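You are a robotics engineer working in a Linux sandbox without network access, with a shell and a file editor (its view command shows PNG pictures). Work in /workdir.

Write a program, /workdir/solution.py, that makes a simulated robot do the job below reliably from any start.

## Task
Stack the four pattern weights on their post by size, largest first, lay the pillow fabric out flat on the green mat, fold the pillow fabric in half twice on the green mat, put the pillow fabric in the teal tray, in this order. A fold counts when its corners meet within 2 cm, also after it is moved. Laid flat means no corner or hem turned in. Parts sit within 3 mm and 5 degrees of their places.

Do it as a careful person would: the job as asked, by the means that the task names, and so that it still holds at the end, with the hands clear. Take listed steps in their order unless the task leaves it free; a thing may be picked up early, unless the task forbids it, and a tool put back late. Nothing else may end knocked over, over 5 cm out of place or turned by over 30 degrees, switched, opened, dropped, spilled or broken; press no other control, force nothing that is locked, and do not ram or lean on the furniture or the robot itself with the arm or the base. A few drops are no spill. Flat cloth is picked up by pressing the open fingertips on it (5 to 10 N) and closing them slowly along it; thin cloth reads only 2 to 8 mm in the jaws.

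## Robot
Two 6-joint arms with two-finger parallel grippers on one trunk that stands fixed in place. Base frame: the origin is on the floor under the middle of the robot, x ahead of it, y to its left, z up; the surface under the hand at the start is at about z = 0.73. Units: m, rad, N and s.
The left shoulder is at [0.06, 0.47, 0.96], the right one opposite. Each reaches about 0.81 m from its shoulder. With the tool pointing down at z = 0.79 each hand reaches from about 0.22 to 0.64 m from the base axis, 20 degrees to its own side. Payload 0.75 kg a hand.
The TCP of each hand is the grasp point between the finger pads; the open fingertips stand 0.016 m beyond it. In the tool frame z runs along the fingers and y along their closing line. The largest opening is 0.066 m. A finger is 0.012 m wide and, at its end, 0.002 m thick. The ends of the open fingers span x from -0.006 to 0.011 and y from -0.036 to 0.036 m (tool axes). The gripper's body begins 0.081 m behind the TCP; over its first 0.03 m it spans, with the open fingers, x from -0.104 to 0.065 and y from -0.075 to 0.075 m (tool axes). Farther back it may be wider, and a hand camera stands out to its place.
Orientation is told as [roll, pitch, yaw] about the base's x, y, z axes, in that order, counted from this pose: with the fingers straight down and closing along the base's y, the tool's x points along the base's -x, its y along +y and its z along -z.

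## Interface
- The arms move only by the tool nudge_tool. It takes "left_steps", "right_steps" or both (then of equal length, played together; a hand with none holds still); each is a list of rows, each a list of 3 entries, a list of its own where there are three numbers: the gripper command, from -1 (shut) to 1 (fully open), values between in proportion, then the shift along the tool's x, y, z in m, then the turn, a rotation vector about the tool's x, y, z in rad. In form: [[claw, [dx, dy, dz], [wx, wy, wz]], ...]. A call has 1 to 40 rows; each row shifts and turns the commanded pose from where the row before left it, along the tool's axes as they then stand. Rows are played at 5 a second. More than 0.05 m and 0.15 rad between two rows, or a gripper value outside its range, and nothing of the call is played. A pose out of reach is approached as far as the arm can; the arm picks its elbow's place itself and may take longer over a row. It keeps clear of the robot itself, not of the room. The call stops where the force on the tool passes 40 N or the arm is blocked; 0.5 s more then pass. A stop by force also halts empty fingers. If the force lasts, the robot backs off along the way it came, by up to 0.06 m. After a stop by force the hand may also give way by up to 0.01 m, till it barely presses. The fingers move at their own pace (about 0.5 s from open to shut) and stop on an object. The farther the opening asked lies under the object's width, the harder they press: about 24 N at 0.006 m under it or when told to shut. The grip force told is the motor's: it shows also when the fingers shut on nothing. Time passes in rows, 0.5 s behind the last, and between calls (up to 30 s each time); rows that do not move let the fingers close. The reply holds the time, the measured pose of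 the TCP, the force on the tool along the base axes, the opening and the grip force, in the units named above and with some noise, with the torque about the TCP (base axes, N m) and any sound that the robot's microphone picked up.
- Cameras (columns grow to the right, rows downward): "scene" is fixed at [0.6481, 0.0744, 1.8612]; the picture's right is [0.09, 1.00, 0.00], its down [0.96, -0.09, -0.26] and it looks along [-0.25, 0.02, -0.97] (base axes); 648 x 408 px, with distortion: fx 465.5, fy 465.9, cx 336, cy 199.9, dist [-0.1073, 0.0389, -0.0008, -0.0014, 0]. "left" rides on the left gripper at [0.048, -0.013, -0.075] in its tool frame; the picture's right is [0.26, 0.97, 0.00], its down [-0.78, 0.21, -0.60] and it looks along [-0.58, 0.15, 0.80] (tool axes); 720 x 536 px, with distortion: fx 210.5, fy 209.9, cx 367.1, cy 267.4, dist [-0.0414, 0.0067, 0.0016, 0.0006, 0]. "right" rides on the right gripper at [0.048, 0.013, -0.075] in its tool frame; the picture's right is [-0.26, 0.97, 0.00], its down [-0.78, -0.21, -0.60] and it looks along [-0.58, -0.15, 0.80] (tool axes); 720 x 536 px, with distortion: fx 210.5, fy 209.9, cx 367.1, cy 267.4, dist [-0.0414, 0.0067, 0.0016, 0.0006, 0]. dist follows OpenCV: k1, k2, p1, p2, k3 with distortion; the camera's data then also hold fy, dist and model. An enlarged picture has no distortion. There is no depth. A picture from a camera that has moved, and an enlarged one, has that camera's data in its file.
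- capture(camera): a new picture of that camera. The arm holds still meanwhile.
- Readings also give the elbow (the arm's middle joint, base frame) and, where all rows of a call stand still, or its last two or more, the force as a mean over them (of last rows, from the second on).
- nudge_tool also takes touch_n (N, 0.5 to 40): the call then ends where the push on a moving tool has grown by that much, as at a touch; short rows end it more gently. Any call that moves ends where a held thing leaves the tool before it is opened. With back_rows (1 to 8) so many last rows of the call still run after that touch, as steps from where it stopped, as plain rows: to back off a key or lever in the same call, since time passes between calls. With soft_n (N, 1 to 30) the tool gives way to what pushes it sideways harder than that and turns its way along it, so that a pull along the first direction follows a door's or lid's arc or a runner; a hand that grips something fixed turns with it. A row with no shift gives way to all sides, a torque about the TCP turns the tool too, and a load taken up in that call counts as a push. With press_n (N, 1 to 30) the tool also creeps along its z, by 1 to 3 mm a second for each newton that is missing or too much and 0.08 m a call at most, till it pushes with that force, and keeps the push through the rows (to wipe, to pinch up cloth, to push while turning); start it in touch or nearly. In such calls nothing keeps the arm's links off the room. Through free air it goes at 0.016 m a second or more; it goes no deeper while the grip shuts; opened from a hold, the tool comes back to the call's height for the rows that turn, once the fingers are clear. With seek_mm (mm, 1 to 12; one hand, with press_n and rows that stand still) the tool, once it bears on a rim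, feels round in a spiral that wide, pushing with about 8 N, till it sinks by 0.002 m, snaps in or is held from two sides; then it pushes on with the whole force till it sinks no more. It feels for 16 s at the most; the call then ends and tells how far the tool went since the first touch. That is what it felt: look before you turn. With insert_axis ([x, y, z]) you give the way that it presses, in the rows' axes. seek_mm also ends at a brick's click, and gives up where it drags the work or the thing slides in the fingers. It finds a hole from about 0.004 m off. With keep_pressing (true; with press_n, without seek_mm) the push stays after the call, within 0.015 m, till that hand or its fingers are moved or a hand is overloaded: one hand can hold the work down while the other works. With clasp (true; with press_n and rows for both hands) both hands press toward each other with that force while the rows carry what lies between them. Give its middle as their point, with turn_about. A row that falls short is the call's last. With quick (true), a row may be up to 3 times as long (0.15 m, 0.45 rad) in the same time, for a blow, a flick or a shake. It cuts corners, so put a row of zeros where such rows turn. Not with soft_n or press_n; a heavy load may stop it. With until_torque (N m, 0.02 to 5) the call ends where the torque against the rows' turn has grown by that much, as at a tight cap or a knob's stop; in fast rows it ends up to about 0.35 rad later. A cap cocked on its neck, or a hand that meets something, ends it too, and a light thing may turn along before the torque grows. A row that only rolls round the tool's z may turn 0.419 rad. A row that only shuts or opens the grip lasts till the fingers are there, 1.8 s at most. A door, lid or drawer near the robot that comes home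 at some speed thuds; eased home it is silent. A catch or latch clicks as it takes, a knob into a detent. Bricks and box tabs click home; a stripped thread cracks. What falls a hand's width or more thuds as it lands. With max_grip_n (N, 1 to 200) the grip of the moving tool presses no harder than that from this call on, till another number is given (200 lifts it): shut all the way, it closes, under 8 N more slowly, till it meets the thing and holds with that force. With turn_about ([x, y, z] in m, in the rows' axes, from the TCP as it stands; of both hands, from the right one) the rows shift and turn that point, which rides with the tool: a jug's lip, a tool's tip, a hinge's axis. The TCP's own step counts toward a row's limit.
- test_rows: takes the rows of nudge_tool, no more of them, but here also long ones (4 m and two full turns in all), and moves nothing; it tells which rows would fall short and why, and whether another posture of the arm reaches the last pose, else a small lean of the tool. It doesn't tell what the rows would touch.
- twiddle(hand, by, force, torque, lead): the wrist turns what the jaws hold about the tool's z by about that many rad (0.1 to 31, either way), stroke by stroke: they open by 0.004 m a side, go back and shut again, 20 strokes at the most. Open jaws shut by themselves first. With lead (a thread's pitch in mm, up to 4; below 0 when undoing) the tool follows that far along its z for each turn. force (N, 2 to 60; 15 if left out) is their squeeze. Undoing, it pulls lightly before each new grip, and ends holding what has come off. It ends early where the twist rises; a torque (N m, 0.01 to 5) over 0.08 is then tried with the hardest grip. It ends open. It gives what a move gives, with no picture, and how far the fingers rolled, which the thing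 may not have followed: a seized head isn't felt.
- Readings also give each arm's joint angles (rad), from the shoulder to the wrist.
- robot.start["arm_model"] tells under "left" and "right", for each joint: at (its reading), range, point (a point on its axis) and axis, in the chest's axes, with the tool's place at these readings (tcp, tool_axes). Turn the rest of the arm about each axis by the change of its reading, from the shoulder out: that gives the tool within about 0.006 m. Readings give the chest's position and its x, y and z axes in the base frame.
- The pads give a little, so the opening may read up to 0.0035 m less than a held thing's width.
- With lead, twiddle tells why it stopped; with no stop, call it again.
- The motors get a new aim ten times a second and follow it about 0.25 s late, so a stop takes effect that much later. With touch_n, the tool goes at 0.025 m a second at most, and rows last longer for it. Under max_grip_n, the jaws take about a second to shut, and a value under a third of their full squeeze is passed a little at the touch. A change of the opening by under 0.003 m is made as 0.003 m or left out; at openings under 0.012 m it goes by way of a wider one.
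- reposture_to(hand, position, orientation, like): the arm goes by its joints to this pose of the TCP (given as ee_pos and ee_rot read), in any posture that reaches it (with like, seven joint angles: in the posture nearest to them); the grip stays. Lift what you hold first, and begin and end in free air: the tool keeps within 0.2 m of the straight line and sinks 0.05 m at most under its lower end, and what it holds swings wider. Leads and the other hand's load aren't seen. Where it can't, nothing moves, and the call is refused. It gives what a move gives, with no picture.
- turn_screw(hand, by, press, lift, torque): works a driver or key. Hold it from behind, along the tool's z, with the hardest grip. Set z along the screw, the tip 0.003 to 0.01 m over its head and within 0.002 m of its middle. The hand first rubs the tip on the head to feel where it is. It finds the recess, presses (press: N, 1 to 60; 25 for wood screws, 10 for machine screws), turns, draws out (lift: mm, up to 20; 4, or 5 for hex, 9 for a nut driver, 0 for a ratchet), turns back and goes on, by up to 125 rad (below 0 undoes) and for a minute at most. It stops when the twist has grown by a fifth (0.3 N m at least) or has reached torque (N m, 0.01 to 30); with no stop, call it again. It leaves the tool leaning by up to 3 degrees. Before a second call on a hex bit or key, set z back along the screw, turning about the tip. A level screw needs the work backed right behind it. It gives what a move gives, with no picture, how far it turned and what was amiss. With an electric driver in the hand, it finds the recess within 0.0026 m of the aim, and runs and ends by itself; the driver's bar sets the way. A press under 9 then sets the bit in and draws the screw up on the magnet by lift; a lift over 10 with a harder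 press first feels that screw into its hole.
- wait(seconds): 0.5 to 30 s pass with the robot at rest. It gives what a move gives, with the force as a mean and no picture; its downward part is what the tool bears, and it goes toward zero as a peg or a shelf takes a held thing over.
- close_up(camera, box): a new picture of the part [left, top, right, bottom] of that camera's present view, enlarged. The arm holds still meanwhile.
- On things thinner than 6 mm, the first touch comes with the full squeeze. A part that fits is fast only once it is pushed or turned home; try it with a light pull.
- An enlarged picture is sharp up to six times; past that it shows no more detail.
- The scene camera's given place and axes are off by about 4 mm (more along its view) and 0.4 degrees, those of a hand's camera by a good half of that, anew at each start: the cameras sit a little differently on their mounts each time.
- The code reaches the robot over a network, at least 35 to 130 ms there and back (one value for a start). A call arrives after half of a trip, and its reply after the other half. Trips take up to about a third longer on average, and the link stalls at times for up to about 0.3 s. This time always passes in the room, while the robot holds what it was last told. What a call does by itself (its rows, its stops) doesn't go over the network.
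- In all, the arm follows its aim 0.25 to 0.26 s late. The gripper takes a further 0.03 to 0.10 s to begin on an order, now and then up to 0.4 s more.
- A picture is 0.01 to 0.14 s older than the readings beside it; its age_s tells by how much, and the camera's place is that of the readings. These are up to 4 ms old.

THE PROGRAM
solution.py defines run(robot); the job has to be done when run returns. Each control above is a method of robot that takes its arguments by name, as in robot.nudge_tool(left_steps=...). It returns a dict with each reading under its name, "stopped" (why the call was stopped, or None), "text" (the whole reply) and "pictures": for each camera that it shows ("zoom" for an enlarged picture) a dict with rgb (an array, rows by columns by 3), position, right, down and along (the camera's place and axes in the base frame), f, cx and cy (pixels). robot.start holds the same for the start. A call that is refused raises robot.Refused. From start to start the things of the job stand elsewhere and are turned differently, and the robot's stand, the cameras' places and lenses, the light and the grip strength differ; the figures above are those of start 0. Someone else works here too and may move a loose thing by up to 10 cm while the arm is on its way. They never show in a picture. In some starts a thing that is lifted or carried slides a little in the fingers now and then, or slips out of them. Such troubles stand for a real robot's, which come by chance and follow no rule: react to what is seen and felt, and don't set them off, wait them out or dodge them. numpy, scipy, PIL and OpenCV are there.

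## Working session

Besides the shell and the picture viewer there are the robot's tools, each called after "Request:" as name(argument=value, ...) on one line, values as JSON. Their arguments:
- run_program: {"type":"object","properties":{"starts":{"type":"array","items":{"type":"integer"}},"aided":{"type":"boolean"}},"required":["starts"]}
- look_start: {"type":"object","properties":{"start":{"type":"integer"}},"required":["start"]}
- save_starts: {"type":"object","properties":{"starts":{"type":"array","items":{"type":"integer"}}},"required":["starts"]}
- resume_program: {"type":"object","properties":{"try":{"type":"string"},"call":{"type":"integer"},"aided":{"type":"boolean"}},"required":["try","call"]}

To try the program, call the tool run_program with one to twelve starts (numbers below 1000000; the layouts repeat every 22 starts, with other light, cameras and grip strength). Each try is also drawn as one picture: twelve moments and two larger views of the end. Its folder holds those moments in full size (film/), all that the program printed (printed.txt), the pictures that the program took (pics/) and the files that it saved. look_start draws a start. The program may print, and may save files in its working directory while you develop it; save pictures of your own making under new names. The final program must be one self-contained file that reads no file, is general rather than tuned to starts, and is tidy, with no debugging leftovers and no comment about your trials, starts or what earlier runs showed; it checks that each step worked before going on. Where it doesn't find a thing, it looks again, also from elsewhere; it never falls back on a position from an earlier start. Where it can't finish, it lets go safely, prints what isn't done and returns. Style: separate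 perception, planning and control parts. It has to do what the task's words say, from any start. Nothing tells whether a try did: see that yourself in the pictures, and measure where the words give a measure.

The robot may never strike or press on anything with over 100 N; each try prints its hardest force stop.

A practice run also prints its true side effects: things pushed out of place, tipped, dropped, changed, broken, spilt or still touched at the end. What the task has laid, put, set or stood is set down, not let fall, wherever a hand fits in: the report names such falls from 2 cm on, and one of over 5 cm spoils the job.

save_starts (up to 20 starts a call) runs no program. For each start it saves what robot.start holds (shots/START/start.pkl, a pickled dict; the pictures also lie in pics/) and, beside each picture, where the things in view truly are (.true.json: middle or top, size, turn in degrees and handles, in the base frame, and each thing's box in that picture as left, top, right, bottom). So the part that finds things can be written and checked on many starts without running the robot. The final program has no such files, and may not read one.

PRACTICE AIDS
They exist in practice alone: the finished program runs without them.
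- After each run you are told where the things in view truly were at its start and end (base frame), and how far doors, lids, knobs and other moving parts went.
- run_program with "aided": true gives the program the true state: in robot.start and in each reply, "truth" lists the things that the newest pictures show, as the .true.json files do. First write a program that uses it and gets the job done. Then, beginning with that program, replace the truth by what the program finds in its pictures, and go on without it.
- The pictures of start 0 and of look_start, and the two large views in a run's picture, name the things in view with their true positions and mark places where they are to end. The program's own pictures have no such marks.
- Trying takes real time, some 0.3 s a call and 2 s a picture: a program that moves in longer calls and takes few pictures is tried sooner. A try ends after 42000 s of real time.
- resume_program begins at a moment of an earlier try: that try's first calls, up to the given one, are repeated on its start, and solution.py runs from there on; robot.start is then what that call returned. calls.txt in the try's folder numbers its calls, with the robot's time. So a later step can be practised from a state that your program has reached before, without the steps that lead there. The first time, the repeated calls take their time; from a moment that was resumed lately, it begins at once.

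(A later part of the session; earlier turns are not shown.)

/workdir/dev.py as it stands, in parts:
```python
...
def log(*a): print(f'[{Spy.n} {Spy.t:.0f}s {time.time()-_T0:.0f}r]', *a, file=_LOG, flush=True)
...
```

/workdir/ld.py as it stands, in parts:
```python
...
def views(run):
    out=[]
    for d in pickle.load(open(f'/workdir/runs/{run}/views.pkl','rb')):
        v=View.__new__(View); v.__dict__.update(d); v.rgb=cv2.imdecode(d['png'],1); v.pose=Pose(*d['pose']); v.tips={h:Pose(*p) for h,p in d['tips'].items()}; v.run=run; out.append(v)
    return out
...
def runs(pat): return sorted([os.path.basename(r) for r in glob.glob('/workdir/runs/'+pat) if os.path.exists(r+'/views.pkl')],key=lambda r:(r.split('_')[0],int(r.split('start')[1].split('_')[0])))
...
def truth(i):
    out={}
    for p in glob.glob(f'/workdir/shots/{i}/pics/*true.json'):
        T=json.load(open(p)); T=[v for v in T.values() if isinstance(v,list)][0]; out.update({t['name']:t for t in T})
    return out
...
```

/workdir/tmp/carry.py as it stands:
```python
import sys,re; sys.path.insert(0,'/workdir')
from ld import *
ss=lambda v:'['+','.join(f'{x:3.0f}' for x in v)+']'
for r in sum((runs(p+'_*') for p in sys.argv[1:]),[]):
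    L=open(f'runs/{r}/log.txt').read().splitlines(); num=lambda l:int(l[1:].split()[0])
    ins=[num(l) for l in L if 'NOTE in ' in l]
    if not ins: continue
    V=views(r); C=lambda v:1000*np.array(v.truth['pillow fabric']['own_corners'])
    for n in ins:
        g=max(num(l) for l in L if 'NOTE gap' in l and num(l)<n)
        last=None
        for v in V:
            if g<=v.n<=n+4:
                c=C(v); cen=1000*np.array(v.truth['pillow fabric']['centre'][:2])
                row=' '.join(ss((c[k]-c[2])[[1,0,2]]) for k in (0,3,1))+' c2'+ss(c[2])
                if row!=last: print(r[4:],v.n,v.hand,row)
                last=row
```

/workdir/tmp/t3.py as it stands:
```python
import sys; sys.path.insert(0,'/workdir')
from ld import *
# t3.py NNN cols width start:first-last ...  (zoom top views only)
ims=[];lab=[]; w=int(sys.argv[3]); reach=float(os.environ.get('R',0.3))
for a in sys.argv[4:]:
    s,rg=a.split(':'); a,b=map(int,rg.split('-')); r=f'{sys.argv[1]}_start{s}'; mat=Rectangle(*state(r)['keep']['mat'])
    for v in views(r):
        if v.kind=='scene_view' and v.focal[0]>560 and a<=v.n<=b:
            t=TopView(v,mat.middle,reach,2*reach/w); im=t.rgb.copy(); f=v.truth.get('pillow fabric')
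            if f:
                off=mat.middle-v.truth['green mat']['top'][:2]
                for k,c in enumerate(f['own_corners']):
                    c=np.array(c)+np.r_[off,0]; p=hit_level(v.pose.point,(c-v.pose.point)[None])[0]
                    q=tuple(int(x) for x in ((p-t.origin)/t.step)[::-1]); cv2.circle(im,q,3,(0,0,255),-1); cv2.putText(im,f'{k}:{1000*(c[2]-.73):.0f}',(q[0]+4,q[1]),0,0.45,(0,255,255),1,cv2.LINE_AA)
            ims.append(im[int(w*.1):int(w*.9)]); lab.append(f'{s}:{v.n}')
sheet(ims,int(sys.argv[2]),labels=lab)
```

```bash
cd /workdir && python3 tmp/carry.py 150; H=1 R=0.16 python3 tmp/hv.py 150 6 45:252,262,274 47:264,275,287 51:221,232,244 54:268,294,306 49:284,294,306 56:270,280,292
```

```text
start45 253 right [  1, -7,  2] [  3,  1,  1] [  8,  1,  0] c2[333,-123,731]
start45 263 left [  1, -7,  2] [  3,  1,  1] [  8,  1,  0] c2[332,-125,731]
start45 269 None [  8, -9, 16] [ 10, -1,  3] [  2,  3,  0] c2[291,214,735]
start47 265 right [  6, -4,  4] [  6, -1,  3] [  7,  5, -1] c2[295,-64,733]
start47 276 left [  6, -5,  3] [  5, -2,  3] [  6,  4, -2] c2[293,-66,733]
start47 282 None [ 11, -6,  5] [ 11, -4,  1] [  5,  6, -2] c2[300,299,739]
start49 285 right [  7, -8, 13] [  5,  1, 11] [  9,  5,  0] c2[346,-64,731]
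start49 295 left [  6, -8, 13] [  4,  1, 11] [  9,  5,  0] c2[350,-66,731]
start49 301 None [ 12, -6, 11] [ 10,  2, 10] [  5,  5,  0] c2[317,288,735]
start51 222 right [ 10,  7, 14] [ 10,  8,  1] [ 10,  5, -1] c2[279,-86,732]
start51 233 left [ 20, -2, 15] [  9,  8,  2] [  9,  5,  0] c2[273,-86,731]
start51 239 None [ 47,-17, 18] [ 20,  4,  1] [  4,  7, -1] c2[309,247,736]
start54 269 right [  1,  7,  3] [ -4,  6,  1] [ 10,  6,  0] c2[351,-78,731]
start54 280 left [  1,  8,  3] [ -4,  6,  1] [ 10,  6,  0] c2[353,-80,731]
start54 286 None [  4,  5,  6] [ -1,  5,  1] [ 10,  5,  0] c2[360,-94,731]
start54 295 left [ 16,  2,  6] [  8,  6,  1] [ 10,  5,  0] c2[366,-102,731]
start54 301 None [ 22,  2, 10] [ 16,  5,  3] [  2,  8,  0] c2[340,268,735]
start56 271 right [  4, -3,  1] [  4, -6,  0] [  8,  6, -1] c2[353,-28,731]
start56 281 left [  4, -3,  1] [  5, -5,  0] [  8,  7, -1] c2[352,-30,731]
start56 287 None [ 10, -7,  6] [  8, -5,  0] [  4,  7, -2] c2[328,319,737]Traceback (most recent call last):
  File "/workdir/tmp/hv.py", line 22, in <module>
    sheet(ims,cols,labels=lab)
    ~~~~~^^^^^^^^^^^^^^^^^^^^^
  File "/workdir/ld.py", line 18, in sheet
    H=max(i.shape[0] for i in ims); W=max(i.shape[1] for i in ims); M=np.zeros((H*((len(ims)+cols-1)//cols),W*cols,3),np.uint8)
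ValueError: max() iterable argument is empty
```

View /workdir/tmp/a.png

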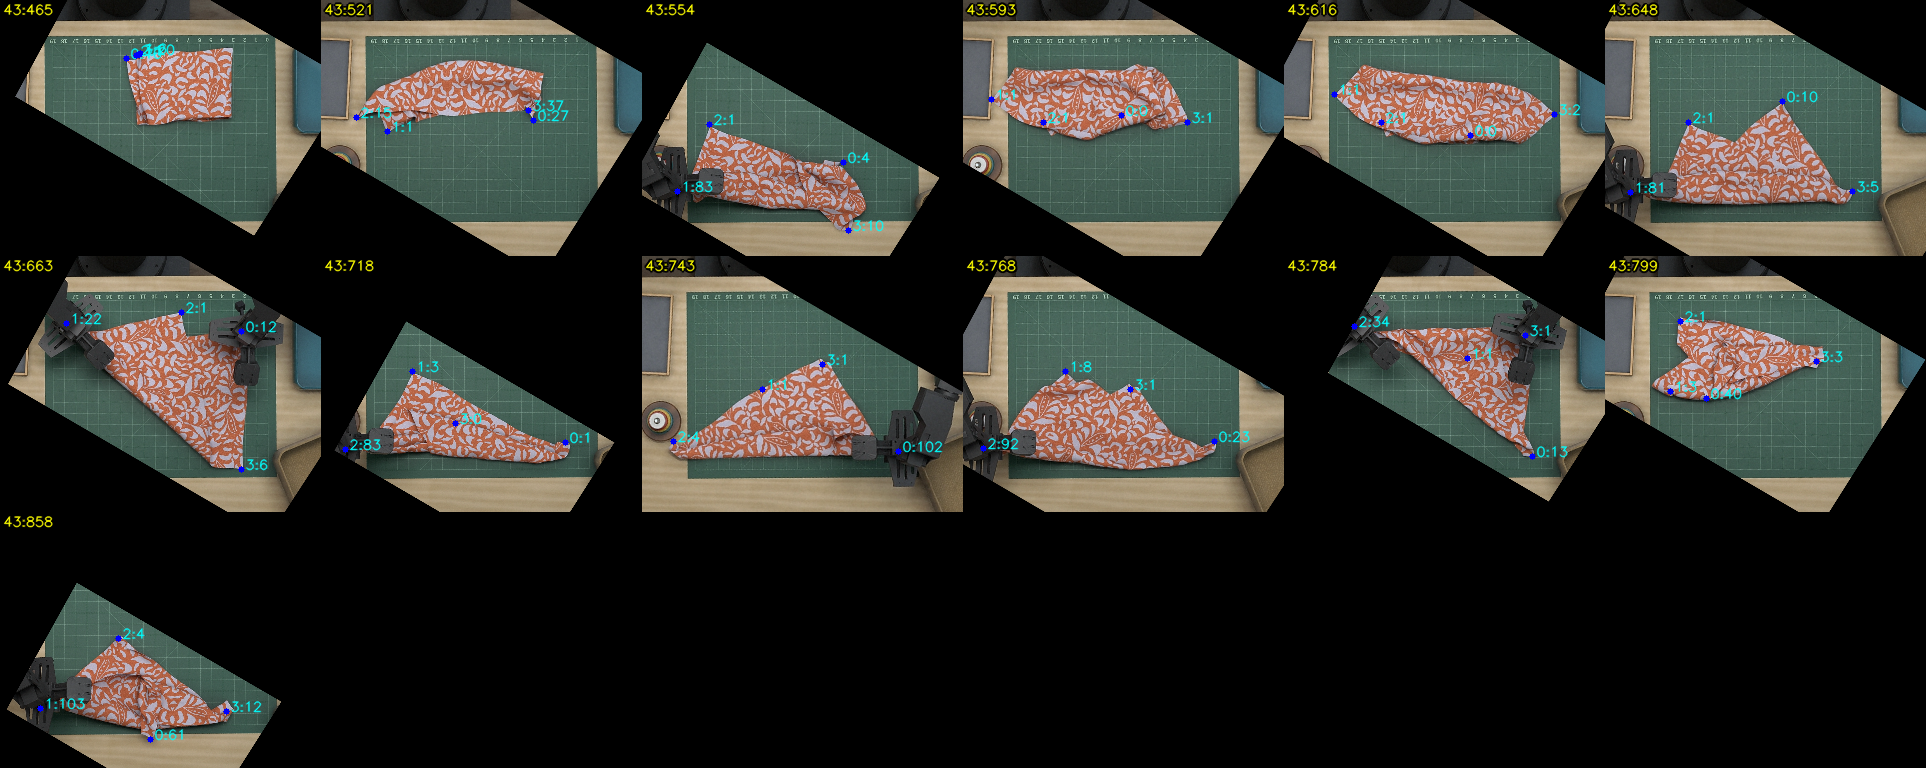

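```bash
cd /workdir && H=1 R=0.16 python3 tmp/hv.py 150 6 45:251,263,273 47:263,276,286 51:220,233,243 54:267,295,305 49:283,295,305 56:269,281,291
```

```text
(no output)
```

View /workdir/tmp/a.png

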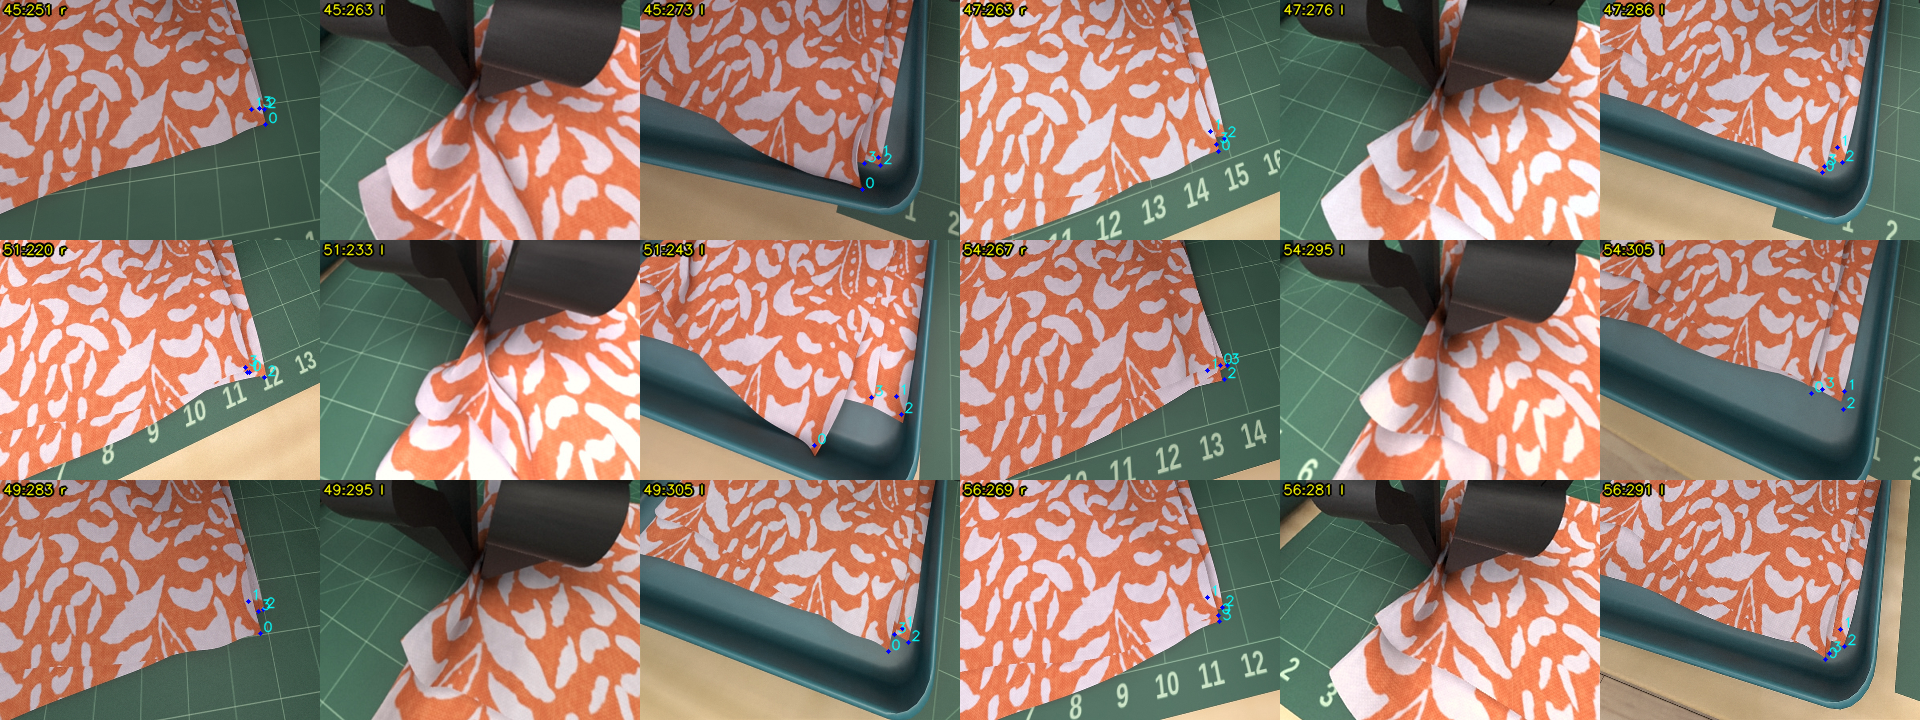

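```bash
cd /workdir && R=0.36 python3 tmp/t3.py 150 4 480 45:326-326 46:484-484 48:270-270 50:325-325 51:344-344 54:350-350 53:67-67 46:228-228 52:326-326 55:300-300 45:67-67 47:76-76
```

```text
(no output)
```

View /workdir/tmp/a.png

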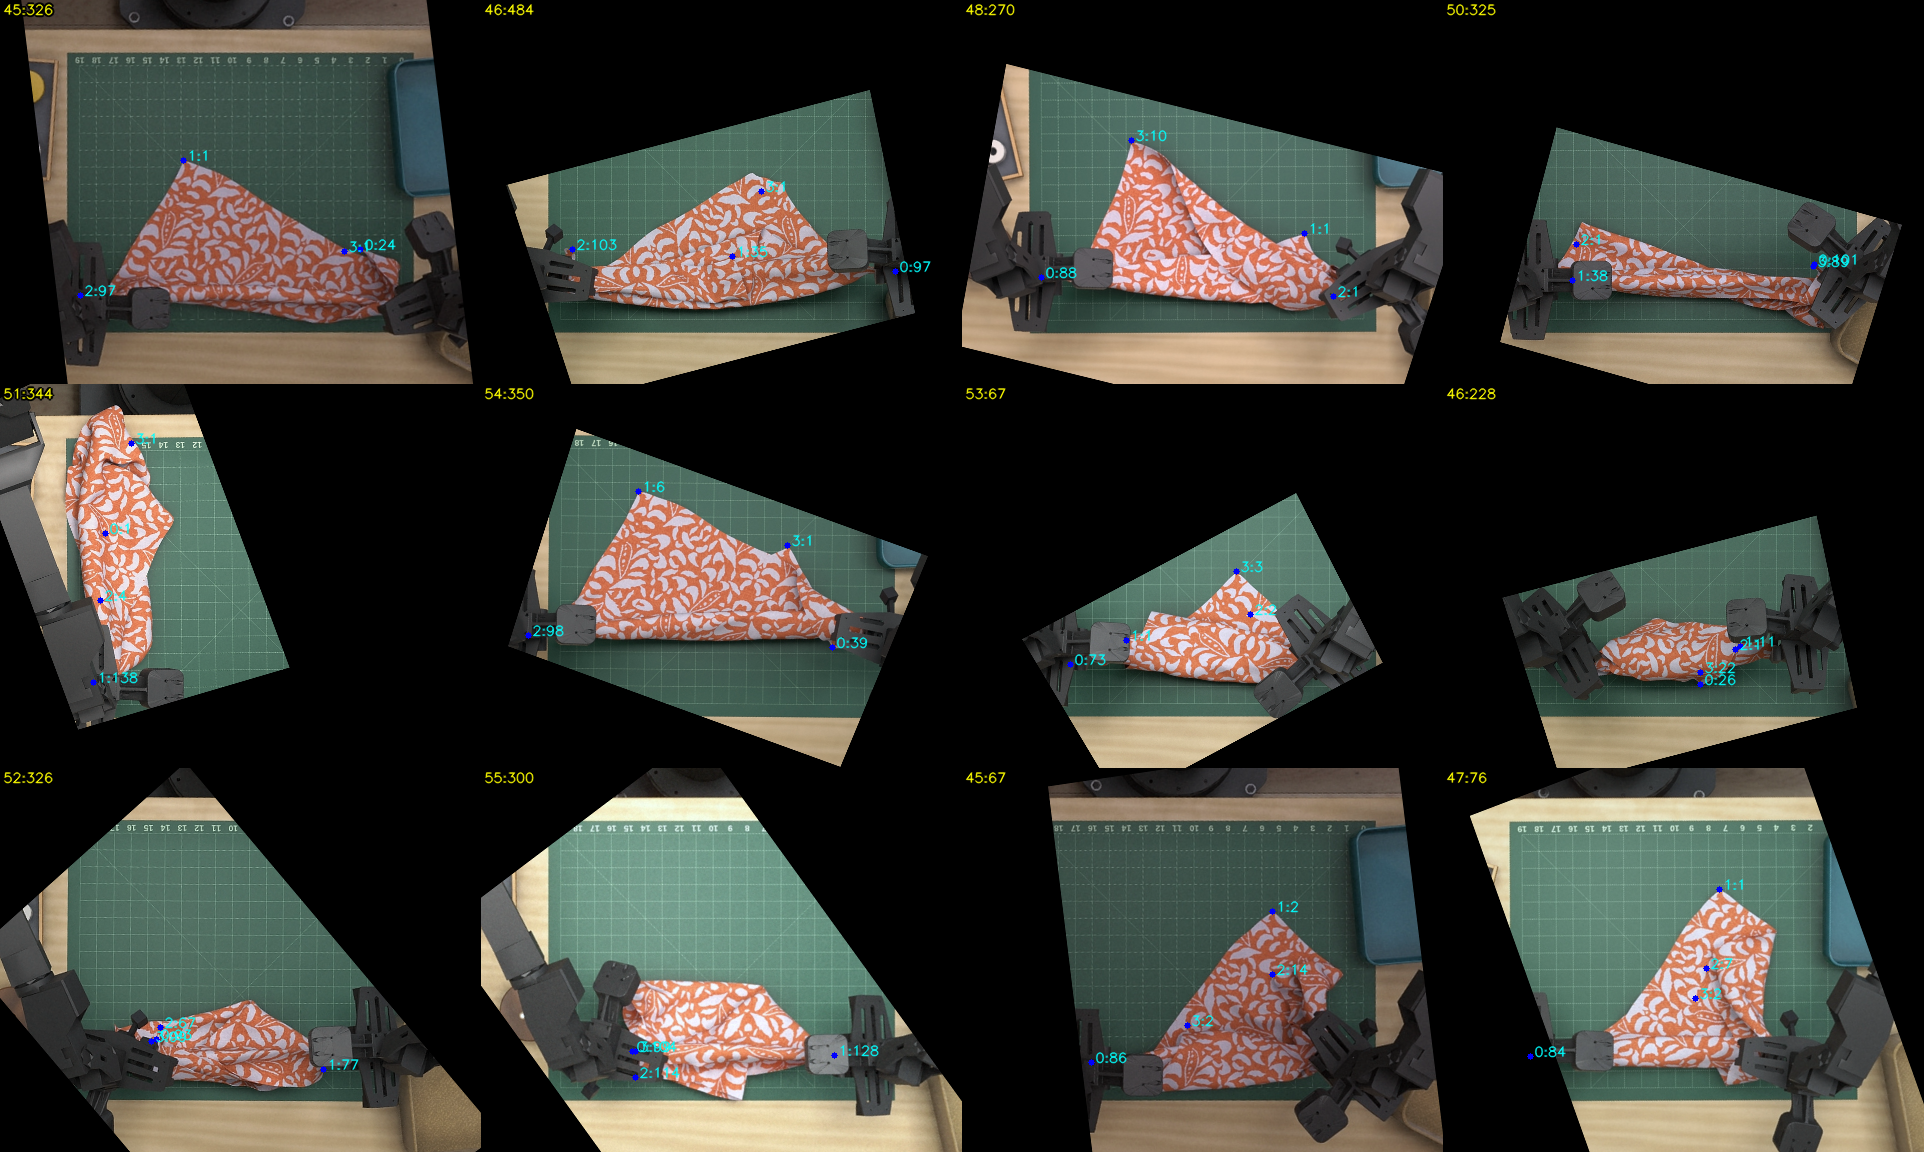

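```bash
cd /workdir && cat > tmp/f3.py <<'E'
import sys,re; sys.path.insert(0,'/workdir')
from ld import *
ss=lambda v:'['+','.join(f'{x:3.0f}' for x in v)+']'
for r in sum((runs(p+'_*') for p in sys.argv[1:]),[]):
    L=open(f'runs/{r}/log.txt').read().splitlines(); num=lambda l:int(l[1:].split()[0])
    V=views(r); C=lambda v:1000*np.array(v.truth['pillow fabric']['own_corners'])
    for n in [num(l) for l in L if 'NOTE end [' in l]:
        vs=[v for v in V if n<=v.n<=n+19]; c0=C(vs[0]); k=np.argsort(-c0[:,0])[:2]; out=[];last=None
        for v in vs:
            row=ss((C(v)-c0)[k[0],:2])
            if row!=last: out.append(f'{v.n-n}:{row}')
            last=row
        print(r[4:],*out)
E
python3 tmp/f3.py 150; python3 tmp/f2.py 149 150; grep -n "def shot" -A8 dev.py e*.py | head -30; cat src/20_fabric_view.py
```

```text
start45 0:[  0,  0] 6:[  0,  1] 8:[  1,  1] 15:[  1, -1]
start46 0:[  0,  0] 2:[  8,  7] 4:[  7,  8] 6:[  7,  7]
start47 0:[  0,  0] 2:[  5,  4] 4:[  5,  3] 6:[  6,  3] 14:[  8,  2]
start49 0:[  0,  0] 2:[  2,  3] 4:[  1,  2] 6:[  2,  2] 13:[  1,  1]
start50 0:[  0,  0] 4:[  0,  2] 14:[ -1,  1]
start51 0:[  0,  0] 4:[  0,  1] 6:[  0,  0]
start52 0:[  0,  0] 2:[  1,  1] 4:[  1,  2] 6:[  2,  2] 14:[  0, -1]
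start54 0:[  0,  0] 4:[  1,  1] 6:[  2,  4] 16:[  0,  3]
start55 0:[  0,  0] 14:[ -1, -1]
start56 0:[  0,  0] 2:[  0,  1] 4:[  1,  1] 6:[  2,  1] 14:[  0,  0]
149 35 255 r 2 o 28 32 pre3 [-34,-22 0 [-45,-15 held3 [ -2,-15, 26] 0 [  0,-17, -2] hand [-57, 16, 22] 3 [  5,-14, 24] end3 [  0,  3,  2] 0 [-71, -1, 18] 1 [-12,  4
149 37 298 r 3 o 25 40 pre3 [-35,-16 0 [-41,-14 held3 [  2, -9, 32] 0 [ -0,-16, -0] hand [-54, 17, 19] 3 [ 10,-10, 29] end3 [  5, -1,  2] 0 [-15,  0, 19] 1 [ -6,  5
149 38 295 r 3 o 27 27 pre3 [-41,-16 0 [-48,-14 held3 [ -2, -6, 29] 0 [  1,-11,  2] hand [-53, 17, 17] 3 [  8, -6, 29] end3 [ -1,  0,  1] 0 [-12,  0,  9] 1 [ -7,  4
149 42 242 r 2 o 23 53 pre3 [-35,-13 0 [-45,-11 held3 [ -3,  2, 29] 0 [  0, -1, -4] hand [-57, 23, 21] 3 [  7,  3, 28] end3 [ 15, 14,  0] 0 [  7, 14,  8] 1 [-11,  5
149 43 351 r 2 o 35 38 pre3 [-35,-11 0 [-45, -8 held3 [ -1, -6, -3] 0 [ -1, -8, -3] hand [-54, 17, 17] 3 [ -3, -7, -4] end3 [-23,  7, 19] 0 [  7,  9, 20] 1 [ -9,  0
149 44 377 r 2 o 23 44 pre3 [-37,-16 0 [-45,-15 held3 [ -3,  2, 29] 0 [  1,-11, -1] hand [-61, 11, 18] 3 [  6,  2, 28] end3 [ -5,  7, 11] 0 [-27, -2, 24] 1 [-12,  8
150 46 151 r 3 o 24 33 pre3 [-37,-15 0 [-44,-12 held3 [  1, -3, 29] 0 [ -0,-11, -2] hand [-65,  7, 19] 3 [  7, -3, 28] end3 [  1,  1,  1] 0 [-46,-13, 19] 1 [-11,  6
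150 47 178 r 2 o 27 37 pre3 [-37,-15 0 [-47,-11 held3 [ -3,  1, 30] 0 [ -1,-10, -1] hand [-62, 12, 13] 3 [  6,  1, 29] end3 [ -7,  8,  0] 0 [-30,  5, 12] 1 [ -5,  5
150 49 204 r 3 o 26 38 pre3 [-28,-16 0 [-43,-17 held3 [ -3,  2, 28] 0 [  1,-12, -3] hand [-61, 11, 19] 3 [  8,  1, 29] end3 [ -7,  3, 12] 0 [-26,-11, 13] 1 [ -8,  5
150 50 174 r 2 o 23 43 pre3 [-31,-17 0 [-41,-11 held3 [ -0, -9, 27] 0 [ -1,-13, -2] hand [-61, 17, 15] 3 [  8, -9, 24] end3 [-20,  5,  4] 0 [-42,  2, 16] 1 [ -7,  7
150 51 137 r 2 o 25 38 pre3 [-41,-10 0 [-50, -7 held3 [ -3, -4, 30] 0 [ -1, -8, -2] hand [-59, 19, 20] 3 [ 11, -5, 28] end3 [-11, 10,  1] 0 [-31, 13, 19] 1 [ -9,  6
150 52 226 r 2 o 27 48 pre3 [-34,-20 0 [-42,-18 held3 [  0, -5,  9] 0 [  1,-14, -2] hand [-69, 22, 20] 3 [  2, -3,  9] end3 [ -2, 16, 13] 0 [-30,  8, 20] 1 [-11,  3
150 55 155 r 2 o 24 24 pre3 [-39,-13 0 [-45,-14 held3 [  0,  4,  8] 0 [  1, -8, -2] hand [-57, 19, 20] 3 [  2,  4,  8] end3 [-19, 40, 14] 0 [-16, 30, 24] 1 [ -8,  6
150 56 198 r 2 o 25 23 pre3 [-37,-21 0 [-48,-14 held3 [  1, -8, 32] 0 [ -1, -8,  8] hand [-55, 21, 18] 3 [ 10,-10, 29] end3 [ -5, -3,  0] 0 [-18,  3, 22] 1 [ -7,  8
dev.py:155:def shot(rig,h):
dev.py-156-    if not Spy.truth: return
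dev.py-157-    rig.hand_view(h); C=TC3(); log('NOTE',*[ss(C[a]-C[b]) for a,b in KEEP['rel'][1:]])
dev.py-158-
dev.py-159-def note_gap(corner,Q):
dev.py-160-    loc=lambda q:1000*np.r_[corner.axes@(q[:2]-Q[1,:2]),q[2]-TABLE_Z]; wide=lambda C:round(1000*length(C[:,None]-C[None]).max())
dev.py-161-    if Spy.truth: C=TC3()/1000+KEEP['off']; log('NOTE gap',wide(Q),ss(loc(Q[0])),'true',wide(C),ss([loc(c) for c in C]))
dev.py-162-    else: log('NOTE gap',wide(Q),ss([loc(c) for c in Q]))
--
e2.py:4:    def shots(hs=SH):
e2.py-5-        for h in hs:
e2.py-6-            x.shot(h); x.log[-1]['cmd']=x.cmd[h]
e2.py-7-    shots()
e2.py-8-    x.go(left=([0.25,0.5,1.0],ori(0)),right=([0.25,-0.5,1.0],ori(0)))
e2.py-9-    M=np.array(T['green mat']['top'])
e2.py-10-    x.shot('scene'); x.zoom(M,0.7)
e2.py-11-    for k in range(24):
e2.py-12-        tg={}
--
e57.py:1:def shot(rig,tag,hand='right'):
e57.py-2-    rig.scene_view(above(np.array([[.3,-.2],[.55,.25]]))); C=TC3(); mv=KEEP['mv']; st=KEEP['st']; o=1000*np.r_[KEEP['off'][:2],-.73]
e57.py-3-    log('NOTE',tag,'mv',ss(C[mv[0]]+o),ss(C[mv[1]]-C[mv[0]]),'st',ss(C[st[0]]+o),ss(C[st[1]]-C[st[0]]))
e57.py-4-    if hand: rig.hand_view(hand)
e57.py-5-def first(rig,table):
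e57.py-6-    seen=look_at_fabric(rig,table); gaps()
e57.py-7-    ends=np.array([c.place for c in seen.corners()])[np.array([(2,3),(0,1)])].mean(1)
e57.py-8-    grips={h:plan_crease(rig.arms[h],table,seen,ends[::int(SIDE[h])],SINGLE_PLEAT,Hold(V.get('in',0.022),0.0,0.0)) for h in HANDS}
e57.py-9-    g=grips['left']; rig.move({'left':Pose(rig.goal('left').point,hand_axes(heading(0.3)))}); grips['left']=Pose(g.point,turn(np.pi*UP)@g.axes)
--
e58.py:1:def shot(rig,tag,pic=True):
def orange_coloured(rgb):
    hue, saturation, _ = hue_saturation_value(rgb)
    glaring = (rgb[..., 0] > 225) & (rgb[..., 1] < 0.8 * rgb[..., 0])  # the red is cut off, so the colour pales
    return (hue > 5) & (hue < 28) & (saturation > 0.4) & (tint(rgb) > 0.13) | glaring & (saturation > 0.3)


def print_of(rgb):
    """The print's figure: high on its lavender leaves, low on its orange ground."""
    light = np.log(np.float32(rgb) + 12)
    return cv2.GaussianBlur(light[..., 2] - light[..., 0], (0, 0), 1.5)


def best_match(picture, pattern):
    """How well a pattern fits into a picture at best, and at which row and column."""
    _, score, _, (column, row) = cv2.minMaxLoc(cv2.matchTemplate(picture, pattern, cv2.TM_CCOEFF_NORMED))
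    return score, row, column


def millimetres(grid):
    """A grid that is told in millimetres, as a two-way array of places."""
    return 0.001 * np.moveaxis(grid, 0, -1)


def printed(top):
    """Where a map shows the orange and lavender print."""
    _, saturation, value = hue_saturation_value(top.rgb)
    tints, orange = tint(top.rgb), orange_coloured(top.rgb)
    if top.area(orange) < 2e-4:
        return np.zeros_like(orange)
    bright = value > 0.4 * np.median(value[orange])
    mask = (tints > np.median(tints[orange]) - 0.27) & (bright | (saturation > 0.35))
    mask &= cv2.dilate(np.uint8(orange & bright), top.disc(0.036)) > 0
    return top.opened(top.closed(mask, 0.003), 0.003)


def fabric_patches(top):
    """The parts of a map that show the print, largest first."""
    return top.patches(printed(top), 4e-4)


def mirror_line(view, place, across):
    """How far the fabric's middle line passes from a place, in a direction across it; None if it does not show.

    The print is mirrored about that line."""
    top = TopView(view, place, 0.09, 0.001, 0.002)
    figure, shown = print_of(top.rgb), cv2.erode(np.uint8(printed(top)), top.disc(0.004))
    layers, matches = np.dstack([figure, shown]), []
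    for slant in np.linspace(-0.16, 0.16, 9):
        axes = heading(bearing(across) + slant + np.array([0, np.pi / 2]))
        strip = top.sample(place[:2] + millimetres(np.mgrid[-60:61, -50:51:2]) @ axes, layers)
        for offset in range(-25, 26):
            ahead, behind = strip[63 + offset:96 + offset], strip[25 + offset:58 + offset][::-1]
            both = ahead[..., 1] * behind[..., 1] > 0.99
            if both.sum() > 250:
                matches.append((np.corrcoef(ahead[both, 0], behind[both, 0])[0, 1], offset, slant))
    score, offset, slant = max(matches, default=(0, 0, 0))
    log('NOTE axis', round(score, 2), offset, round(slant, 2))  #dev
    return 0.001 * offset if score > 0.6 else None


Tip = namedtuple("Tip", "place inward angle")


def hem_corners(right, left, way):
    """The corners at the ends of a far (1) or a near (-1) hem, by the hand on their side."""
    across = unit(left - right)
    return {hand: Tip(place, unit(way * leftward(across) - SIDE[hand] * across), np.pi / 2)
            for hand, place in (("right", right), ("left", left))}


class Silhouette:
    """The fabric's outline on the table."""

    SPACING = 0.002
    HEMS = {-1: (0, 3), 1: (1, 2)}  # the near and the far one, as lines from a right corner to a left one
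    DIAGONALS = ((0, 2), (1, 3))
    OPEN_CORNER = 0.026  # the most bluntness that an open corner shows

    def __init__(self, top, patch):
        self.top = top
        self.area = top.area(patch)
        self.middle = top.places[patch].mean(0)
        rim = ndimage.gaussian_filter1d(top.outline(patch), 1.5, axis=0, mode="wrap")
        run = np.r_[0, np.cumsum(length(np.diff(rim, axis=0)))]
        self.rim = np.stack([np.interp(np.arange(0, run[-1], self.SPACING), run, part) for part in rim.T], -1)
        self.box = Rectangle.around(self.rim)

    def depth(self, place):
        """How far a place lies inside the outline; negative outside."""
        return cv2.pointPolygonTest(np.float32(self.rim), (float(place[0]), float(place[1])), True)

    def stretch(self, place, distance):
        """The rim from a place on for some way: anticlockwise, or back if the distance is negative."""
        steps = np.arange(int(abs(distance) / self.SPACING) + 1) * int(np.sign(distance))
        return self.rim[(np.argmin(length(self.rim - place)) + steps) % len(self.rim)]

    def tip_at(self, place):
        ahead, behind = (unit(self.stretch(place, way)[-1] - place) for way in (0.045, -0.045))
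        angle = (bearing(behind) - bearing(ahead)) % (2 * np.pi)
        return Tip(place, heading(bearing(ahead) + angle / 2), angle)

    def tip_toward(self, direction):
        return self.tip_at(self.rim[np.argmax(self.rim @ direction)])

    def tips(self):
        """The outline's pointed places, anticlockwise."""
        angles = np.array([self.tip_at(place).angle for place in self.rim])
        sharpest = angles == ndimage.minimum_filter1d(angles, 31, mode="wrap")
        return [self.tip_at(place) for place in self.rim[sharpest & (angles < 2.3)]]

    def corners(self):
        """The four outermost tips: near right, far right, far left, near left."""
        return [self.tip_toward(outward) for outward in self.box.diagonals]

    def nearest(self, place):
        return self.rim[np.argmin(length(self.rim - place[:2]))]

    def rim_toward(self, direction):
        """Where a line from the middle leaves the outline."""
        return self.rim[np.argmax(unit(self.rim - self.middle) @ direction)]

    def hem(self, way):
        """The corners of the far (1) or the near (-1) hem, by the hand on their side."""
        return hem_corners(*(self.corners()[index].place for index in self.HEMS[way]), way)

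    def bluntness(self, place, outward):
        """How broad a corner's very end is: a corner that is turned in or under ends in a straight edge."""
        end = self.rim[length(self.rim - place) < 0.05] - place
        ways = heading(bearing(outward) + np.linspace(-0.2, 0.2, 5))
        return max(np.ptp(end[end @ way > (end @ way).max() - 0.003] @ leftward(way)) for way in ways)

    def corner_print(self, index):
        """The print in a corner by the millimetre; rows run along the long hem."""
        hems = [self.stretch(self.corners()[index].place, way * (-1) ** index)[12:] for way in (-0.07, 0.07)]
        axes = np.array([unit(hem[-1] - hem[0]) for hem in hems])
        normals = leftward(axes.T).T
        meeting = np.linalg.lstsq(normals, np.sum(normals * np.mean(hems, axis=1), axis=1), rcond=None)[0]
        return print_of(self.top.sample(meeting + millimetres(np.mgrid[:125, :54]) @ axes))

    def corner_figure(self):
        """The print that all four corners show."""
        return np.median([self.corner_print(index) for index in range(4)], axis=0)

    def open_corners(self):
        """Which corners lie open. The print is mirrored, so an open corner shows the same figure as another."""
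        prints = [self.corner_print(index)[4:50, 4:50] for index in range(4)]
        likeness = [max(best_match(other, own[3:-3, 3:-3])[0] for other in prints if other is not own) for own in prints]
        bluntness = [self.bluntness(corner.place, outward) for corner, outward in zip(self.corners(), self.box.diagonals)]
        return (np.array(likeness) > 0.55) & (np.array(bluntness) < self.OPEN_CORNER)

    def shortfall(self, line):
        """By how much two corners lie nearer to each other than on the flat fabric."""
        flat, corners = Rectangle(self.middle, FABRIC_SIZE, 0.0).corners, self.corners()
        return length(flat[line[0]] - flat[line[1]]) - length(corners[line[0]].place - corners[line[1]].place)

    def worst_shortfall(self):
        return max(self.shortfall((index - 1, index)) for index in range(4))

    def disorder(self, way):
        """Zero for a far (1) or near (-1) hem that lies at full length with open corners, and more the worse it lies."""
        line = self.HEMS[way]
        return 0.03 * np.sum(~self.open_corners()[list(line)]) + max(self.shortfall(line) - 0.02, 0)

    def deepest_dent(self):
        """How far the rim falls back behind the straight lines from corner to corner."""
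        places = np.array([corner.place for corner in self.corners()])
        return max(-self.depth(place) for place in np.linspace(places, np.roll(places, 1, axis=0), 30).reshape(-1, 2))

    def is_spread(self):
        return self.area > 0.09 and min(map(self.shortfall, self.HEMS.values())) < 0.075

    def is_flat(self):
        return (self.area > 0.972 * FABRIC_SIZE.prod() and self.open_corners().all() and self.deepest_dent() < 0.017
                and self.worst_shortfall() < 0.02)


def tip_near(view, tip, spread=0.022):
    """A tip of the fabric as a closer picture shows it; as it was, if it is not to be seen."""
    top = TopView(view, tip.place, 0.13, 0.001, 0.002)
    for patch in fabric_patches(top)[:1]:
        rim = Silhouette(top, patch).rim
        near = rim[length(rim - tip.place) < spread]
        if len(near):
            return tip._replace(place=near[np.argmin(near @ tip.inward)])
    return tip


def lower_layers_end(strip, figure):
    """The side on which the lower layer stands out at the end of a strip that lies with its hems on the far side;
    None if the upper layer's corners are not at the strip's."""
    right, left = (best_match(strip.corner_print(index)[:74], figure[8:56, 10:44]) for index in strip.HEMS[1])
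    log('NOTE ends', np.round([right, left], 2).tolist())  #dev
    return None if min(right[0], left[0]) < 0.7 else "right" if right[1] > left[1] else "left"


# Where the four corners of a packet lie, and the ways from there along its long and its short hems.
LooseCorner = namedtuple("LooseCorner", "place axes")


def loose_corner(packet, side):
    """The loose corner of a packet that lies with its closed end to the left, and was folded open on a given side."""
    axes = np.array([packet.box.axes[:, 1], -SIDE[side] * packet.box.axes[:, 0]])
    return LooseCorner(packet.tip_toward(-axes.sum(0)).place, axes)


def outermost_corners(rim, corner):
    """The corners that stand out at a packet's loose corner, from the one farthest along to the one farthest across."""
    rim = rim[length(rim - corner.place) < 0.035]
    return rim[np.argmin(rim @ corner.axes.T @ [[1, 1, 0.35], [0.35, 1, 1]], axis=0)]


def corners_in(view, corner, floor):
    """The outermost corners as a close picture shows them; None if it does not."""
    top = TopView(view, corner.place, 0.06, 0.0005, floor + 0.003)
    for patch in fabric_patches(top)[:1]:
        return above(outermost_corners(top.outline(patch), corner), floor + 0.001)
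    return None


def print_place(view, corner, figure, first, last):
    """Find the rows of a flat corner's figure between two distances from its short hem on a packet. Tells how well
    they fit, how many millimetres along and across the loose corner they put their own, and how they are turned."""
    def fit(yaw):
        places = corner.place + millimetres(np.mgrid[first - 20:last + 34, -16:84]) @ corner.axes @ turn(yaw * UP)[:2, :2]
        score, along, across = best_match(print_of(view.sample(above(places, 0.008))), figure[first:last, 4:])
        return score, along - 20, across - 20, yaw

    return max(map(fit, np.linspace(-0.2, 0.2, 9)))


def uppermost_corner(views, corner, figure):
    """The corner of a packet's uppermost layer, found by laying the print of a flat corner on it; None if it does not show."""
    def surface(along, across, yaw, height, sag, curl):
        """The points of a corner, by the millimetre, that sags and then curls up toward its short hem."""
        slopes = np.interp(np.arange(60), [17, 27, 39, 49], [curl, sag, sag, 0.0])
        short, rise = (np.cumsum(part[::-1])[::-1, None] for part in (1 - np.cos(slopes), np.sin(slopes)))
        grid = np.mgrid[:60, :36] + np.array([along + short, across + 0 * short])
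        return above(corner.place + millimetres(grid) @ corner.axes @ turn(yaw * UP)[:2, :2]) + 0.001 * (height + rise[..., None]) * UP

    def misfit(shape):
        shown = [print_of(view.sample(surface(*shape))) for view in views]
        return -np.mean([np.corrcoef(seen[part].ravel(), figure[part].ravel())[0, 1]
                         for seen, part in product(shown, (np.s_[2:25, 2:36], np.s_[2:60, 2:36]))])

    log('NOTE ruck', np.round(print_place(views[0], corner, figure, 45, 125), 2).tolist())  #dev
    if print_place(views[0], corner, figure, 45, 125)[0] < 0.6:  # it is rucked, and the next layer shows in its place
        return None
    flat = print_place(views[0], corner, figure, 26, 76)[1:]
    first = np.array(min((flat + rest for rest in product((4, 8, 12, 16), (-0.4, -0.1, 0.2), np.arange(0, 1.3, 0.25))), key=misfit))
    fit = minimize(misfit, first, method="Nelder-Mead",
                   options=dict(initial_simplex=np.vstack([first, first + np.diag([1.5, 1.5, 0.04, 2, 0.15, 0.15])]), xatol=0.01))
    log('NOTE fit', round(-fit.fun, 2), fit.x[3:].round(1))  #dev
    return surface(*fit.x)[0, 0] if fit.fun < -0.83 else None


def fabric_extent(view):
    """A rectangle around the fabric, wherever it is on the table; None if it is not to be seen."""
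    top = TopView(view, WORK_AREA.middle, 0.75, 0.002, 0.02)
    patches = [patch for patch in fabric_patches(top)
               if top.area(patch) > 0.004 and WORK_AREA.depth(top.places[patch].mean(0)) > 0]
    return Rectangle.around(top.outline(patches[0])) if patches else None


# The lowest point of hanging fabric, and the bearing along which the fabric lies flat just above it.
HangingTip = namedtuple("HangingTip", "point plane")


def hanging_tip(views, region, heights):
    """The lowest tip of fabric that hangs over a region, between two heights, as all the pictures
    allow it; None if none hangs there."""
    step = 0.003
    local = np.array(list(product(*(np.arange(-half, half + step / 2, step) for half in region.size / 2))))
    points = np.array([above(region.place(local), height) for height in np.arange(*heights, step)])
    masks = [cv2.erode(cv2.dilate(255 * np.uint8(orange_coloured(view.rgb)), np.ones((13, 13))), np.ones((9, 9)))
             for view in views]
    filled = np.all([view.sample(points, mask) > 127 for view, mask in zip(views, masks)], axis=0)
    levels = np.nonzero(filled.any(1))[0]
    levels = max(np.split(levels, 1 + np.nonzero(np.diff(levels) * step > 0.025)[0]), key=len)
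    if len(levels) * step < 0.015:
        return None
    lowest, body = points[levels[0]][filled[levels[0]]][0], points[filled]
    end = body[(length(body - lowest) < 0.05) & (body[:, 2] < lowest[2] + 0.023), :2]
    middle = body[length(body - lowest) < 0.025, :2].mean(0)
    sights = np.array([bearing(middle - view.pose.point[:2]) for view in views])
    widths = np.ptp(end @ leftward(heading(sights).T), axis=0)
    planes = np.linspace(0, np.pi, 36, endpoint=False)
    misfit = length(0.004 + 0.044 * np.abs(np.sin(planes[:, None] - sights)) - widths)
    return HangingTip(np.r_[middle, lowest[2]], planes[np.argmin(misfit)])
```

```bash
cd /workdir && cat > tmp/moved.py <<'E'
import sys,re; sys.path.insert(0,'/workdir')
from ld import *
for r in sum((runs(p+'_*') for p in sys.argv[1:]),[]):
    last={}; out=[]; pn=0
    for v in views(r):
        for k in ('teal tray','remnant basket','weight post','pattern weight tray','green mat'):
            t=v.truth.get(k)
            if not t: continue
            c=1000*np.array((t.get('centre') or t.get('top'))[:2])
            if k in last and np.abs(c-last[k]).max()>2.5: out.append(f'{pn}-{v.n}:{k.split()[0]}{(c-last[k]).round().astype(int).tolist()}')
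            last[k]=c
        pn=v.n
    print(r[4:],*out)
E
python3 tmp/moved.py 149 150; cat src/00_head.py | sed -n 1,80p; grep -n "def survey" -A32 src/*.py | cut -d- -f3- ; cat src/35_reach.py
```

```text
start35
start36
start37
start38 49-58:weight[-1, -3]
start39
start40 49-58:weight[3, -2]
start41
start42
start43
start44
start45
start46 302-314:teal[1, 28] 426-438:teal[-1, 4]
start47
start48
start49
start50
start51
start52
start53
start54 17-19:weight[-4, -73]
start55
start56
"""Stack the pattern weights on their post, then spread, fold and put away the pillow fabric.

Parts, in order: geometry, perception (pictures to places), planning (places to
hand poses), control (hand poses to robot calls) and the job that ties them up.

All places are told in the base frame as pinned to the cutting mat: its inch grid
is the target against which the scene camera and both arms are calibrated.
"""
import re
from collections import namedtuple
from itertools import product

import cv2
import numpy as np
from scipy import ndimage
from scipy.interpolate import interp1d
from scipy.optimize import least_squares, minimize
from scipy.spatial.transform import Rotation

STEPS = ("stack the weights on their post", "lay the fabric out flat", "fold it in half twice", "put it in the teal tray")
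FABRIC_ROUNDS = 24
PATIENCE = 4800.0  # the time after which no further round is begun
HANDS = ("left", "right")
OTHER = {"left": "right", "right": "left"}
SIDE = {"left": 1.0, "right": -1.0}
TABLE_Z = 0.73
GRID_PITCH = 0.0254
MAT_SIZE = np.array([0.42, 0.52])
MAT_WARMTH = -0.22  # the logarithm of its red over its blue, in white light
FULL_OPENING = 0.066
FINGERTIP = np.array([0.003, 0.0, 0.0155])  # from the TCP, in tool axes
FABRIC_SIZE = np.array([0.31, 0.435])
STRIP_SIZE = FABRIC_SIZE * [0.5, 1]  # folded once
PACKET_SIZE = FABRIC_SIZE / 2  # folded twice
CORNERS_MEET = 0.0185  # the 2 cm that a fold may be off, less what measuring it may miss
LOWEST_CORNER = np.array([0.01, 0.004])  # the first fold hides it so far inside the next one, along and across
WEIGHT_DIAMETERS = (0.058, 0.050, 0.042, 0.034)
WEIGHT_THICKNESS = 0.014
WEIGHT_HOLE = 0.011
WEIGHT_UNDER_TIPS = 0.0025  # how far a held weight stands out below the fingertips
POST_BASE_DIAMETER = 0.09
POST_BASE_HEIGHT = 0.012
POST_HEIGHT = 0.084
TRAVEL_HEIGHT = 0.125
PINCH_PUSH = 4.5
FABRIC_GRIP = 0.002  # the opening that holds the fabric without creasing it for good
AIR_GRIP = 0.0008  # the opening that holds a single corner
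STROKING_JAWS = 0.006
PLEAT_WIDTH = 0.048  # how much of a hem a pinch gathers
HEM_SPAN = 0.35  # between two hands that hold a long hem taut by its gathered ends
TOOL_DOWN = np.diag([-1.0, 1.0, -1.0])
UP = np.array([0.0, 0.0, 1.0])


class StepFailed(Exception):
    """A step of the job cannot be completed."""


class Mishap(StepFailed):
    """The fabric has not gone as meant, and has to be taken up afresh."""


# ======================================================================== geometry

Pose = namedtuple("Pose", "point axes")


def turn(vector):
    """Rotation matrix of a rotation vector."""
    return cv2.Rodrigues(np.asarray(vector, float))[0]


def turn_vector(matrix):
    return Rotation.from_matrix(matrix).as_rotvec()


def length(vectors):
    return np.linalg.norm(vectors, axis=-1)


src/65_weights.py:1:def survey(rig, table):
    """Find the post, the trays and the basket, or see where they have got to."""
    for _ in range(3):
        view = rig.scene_view()
        table.see_post(view)
        guesses = {name: (vessel.outline.middle, 0.12) for name, vessel in table.vessels.items()}
        if len(guesses) < len(VESSELS):
            fabric = fabric_extent(view)
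            guesses = {"teal tray": (teal_patch(view), 0.08), "basket": (fabric and fabric.middle, 0.08),
                       "weight tray": (table.post, 0.35)}
        for name, (near, spread) in guesses.items():
            if near is not None:
                table.see_vessel(view, name, near, spread)
        if table.post is not None and len(table.vessels) == len(VESSELS):
            return
    raise StepFailed("the post, the trays and the basket are not all to be seen")


def seek_weight(rig, table, diameter):
    """Find a weight with the scene camera: first in its tray, then in ever wider rings around it."""
    park(rig, ["right"])
    survey(rig, table)
    tray = table.vessels["weight tray"].outline
    for near in [tray.middle] + [tray.middle + radius * heading(angle) for radius in (0.2, 0.4)
                                 for angle in np.arange(-1.6, 1.7, 0.16 / radius)]:
        view = rig.scene_view(above(Rectangle(near, np.full(2, 0.3), 0.0).corners))
        if diameter in [size for size in WEIGHT_DIAMETERS if size <= diameter and table.see_weight(view, size, near, 0.14)]:
            return
    raise StepFailed("a pattern weight is not to be seen")


def take_weight(rig, table, diameter):
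    """Grip a weight after a close look at it; tells the pose of the grip, or None if there was none."""
def hand_shape(opening):
    """Points on the outside of a hand, from the point between its fingertips, in tool axes."""
    halves = [(0.005 + 0.38 * back, opening / 2 + 0.002 + 0.42 * back, back) for back in np.linspace(0, 0.063, 8)]
    halves += [(0.022, 0.076, 0.09), (0.022, 0.05, 0.09), (0.0, 0.076, 0.09), (0.035, 0.035, 0.19)]
    points = [(a * x, b * y, -back) for x, y, back in halves for a, b in product((-1, 1), repeat=2)]
    camera_and_mount = [(0.04, 0.089), (0.06, 0.089), (-0.075, 0.122), (-0.105, 0.11), (-0.118, 0.135)]
    return np.array(points + [(x, y, -back) for x, back in camera_and_mount for y in (-0.024, 0, 0.024)])


def clearance(obstacles, points, inside=None):
    """How far points lie from the nearest obstacle; the one given as `inside` is hollow."""
    least = np.full(points.shape[:-1], 1.0)
    for obstacle in obstacles:
        aside = obstacle.outline.depth(points) * (1 if obstacle is inside else -1)
        least = np.minimum(least, np.maximum(aside, points[..., 2] - TABLE_Z - obstacle.height))
    return least


def hand_pose(arm, point, facing=None, obstacles=(), opening=0.0, twist=0.0, level=False, inside=None, lean=(0, 0)):
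    """The pose that gets the fingertips to a point clear of obstacles, as upright and as nearly
    facing a given way as can be; also what that costs, which is over 10 if it cannot be done.

    twist: how far the hand may be turned from that way.  level: both fingertips at one height.
    lean: the way that the fingers had best point, as long as their angle from upright."""
    outward = arm.outward(point)
    wanted = bearing(outward if facing is None else facing)
    leans = np.arange(-0.6, 1.5, 0.06)
    turns, ahead, aside = (part.ravel() for part in np.meshgrid(
        np.linspace(-twist, twist, 1 + 2 * int(twist / 0.1)), leans, [0.0] if level else np.linspace(-0.48, 0.48, 9)))
    toward = heading(wanted + turns) if level else outward[None]
    toward = toward * np.where(toward @ outward < 0, -1, 1)[:, None]
    tilts = ahead[:, None] * toward[:, ::-1] * [1, -1] + aside[:, None] * toward
    axes = (Rotation.from_rotvec(np.c_[tilts, np.zeros(len(tilts))])
            * Rotation.from_rotvec((wanted + turns)[:, None] * UP)).as_matrix() @ TOOL_DOWN
    shape = hand_shape(opening)
    body = point + shape @ axes.transpose(0, 2, 1)
    over_table = (body[..., 2] - TABLE_Z)[:, shape[:, 2] < -0.05].min(1)
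    gap = np.minimum(clearance(obstacles, body, inside).min(1), over_table)
    short = arm.overreach(point, axes)
    cost = (turns ** 2 + length(tilts + leftward(lean)) ** 2 + 6000 * np.maximum(0.018 - gap, 0) ** 2
            + 10 * (gap < 0) + (short > 0) * (20 + 1000 * short))
    best = np.argmin(cost)
    return Pose(np.asarray(point, float), axes[best]), cost[best]


def reaching(arm, point, facing=None):
    """An easy pose in free air."""
    return hand_pose(arm, point, facing)[0]


def side_pose(arm, point, back=0.0, aside=0.0, lean=1.4):
    """A nearly level hand in line with its arm, some way back from a point and swung aside about the shoulder."""
    outward = heading(bearing(arm.outward(point)) + aside)
    place = arm.shoulder[:2] + (length(point[:2] - arm.shoulder[:2]) - back) * outward
    return Pose(np.r_[place, point[2]], hand_axes(outward, lean))


def facing_of(pose):
    """The way that a hand would face if it were stood upright."""
    return unit(leftward(-pose.axes[:2, 1]) - pose.axes[:2, 0])


def shifted(pose, shift):
    return Pose(pose.point + np.r_[shift, 0], pose.axes)


def raised(pose, height):
    return Pose(pose.point + height * UP, pose.axes)
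```

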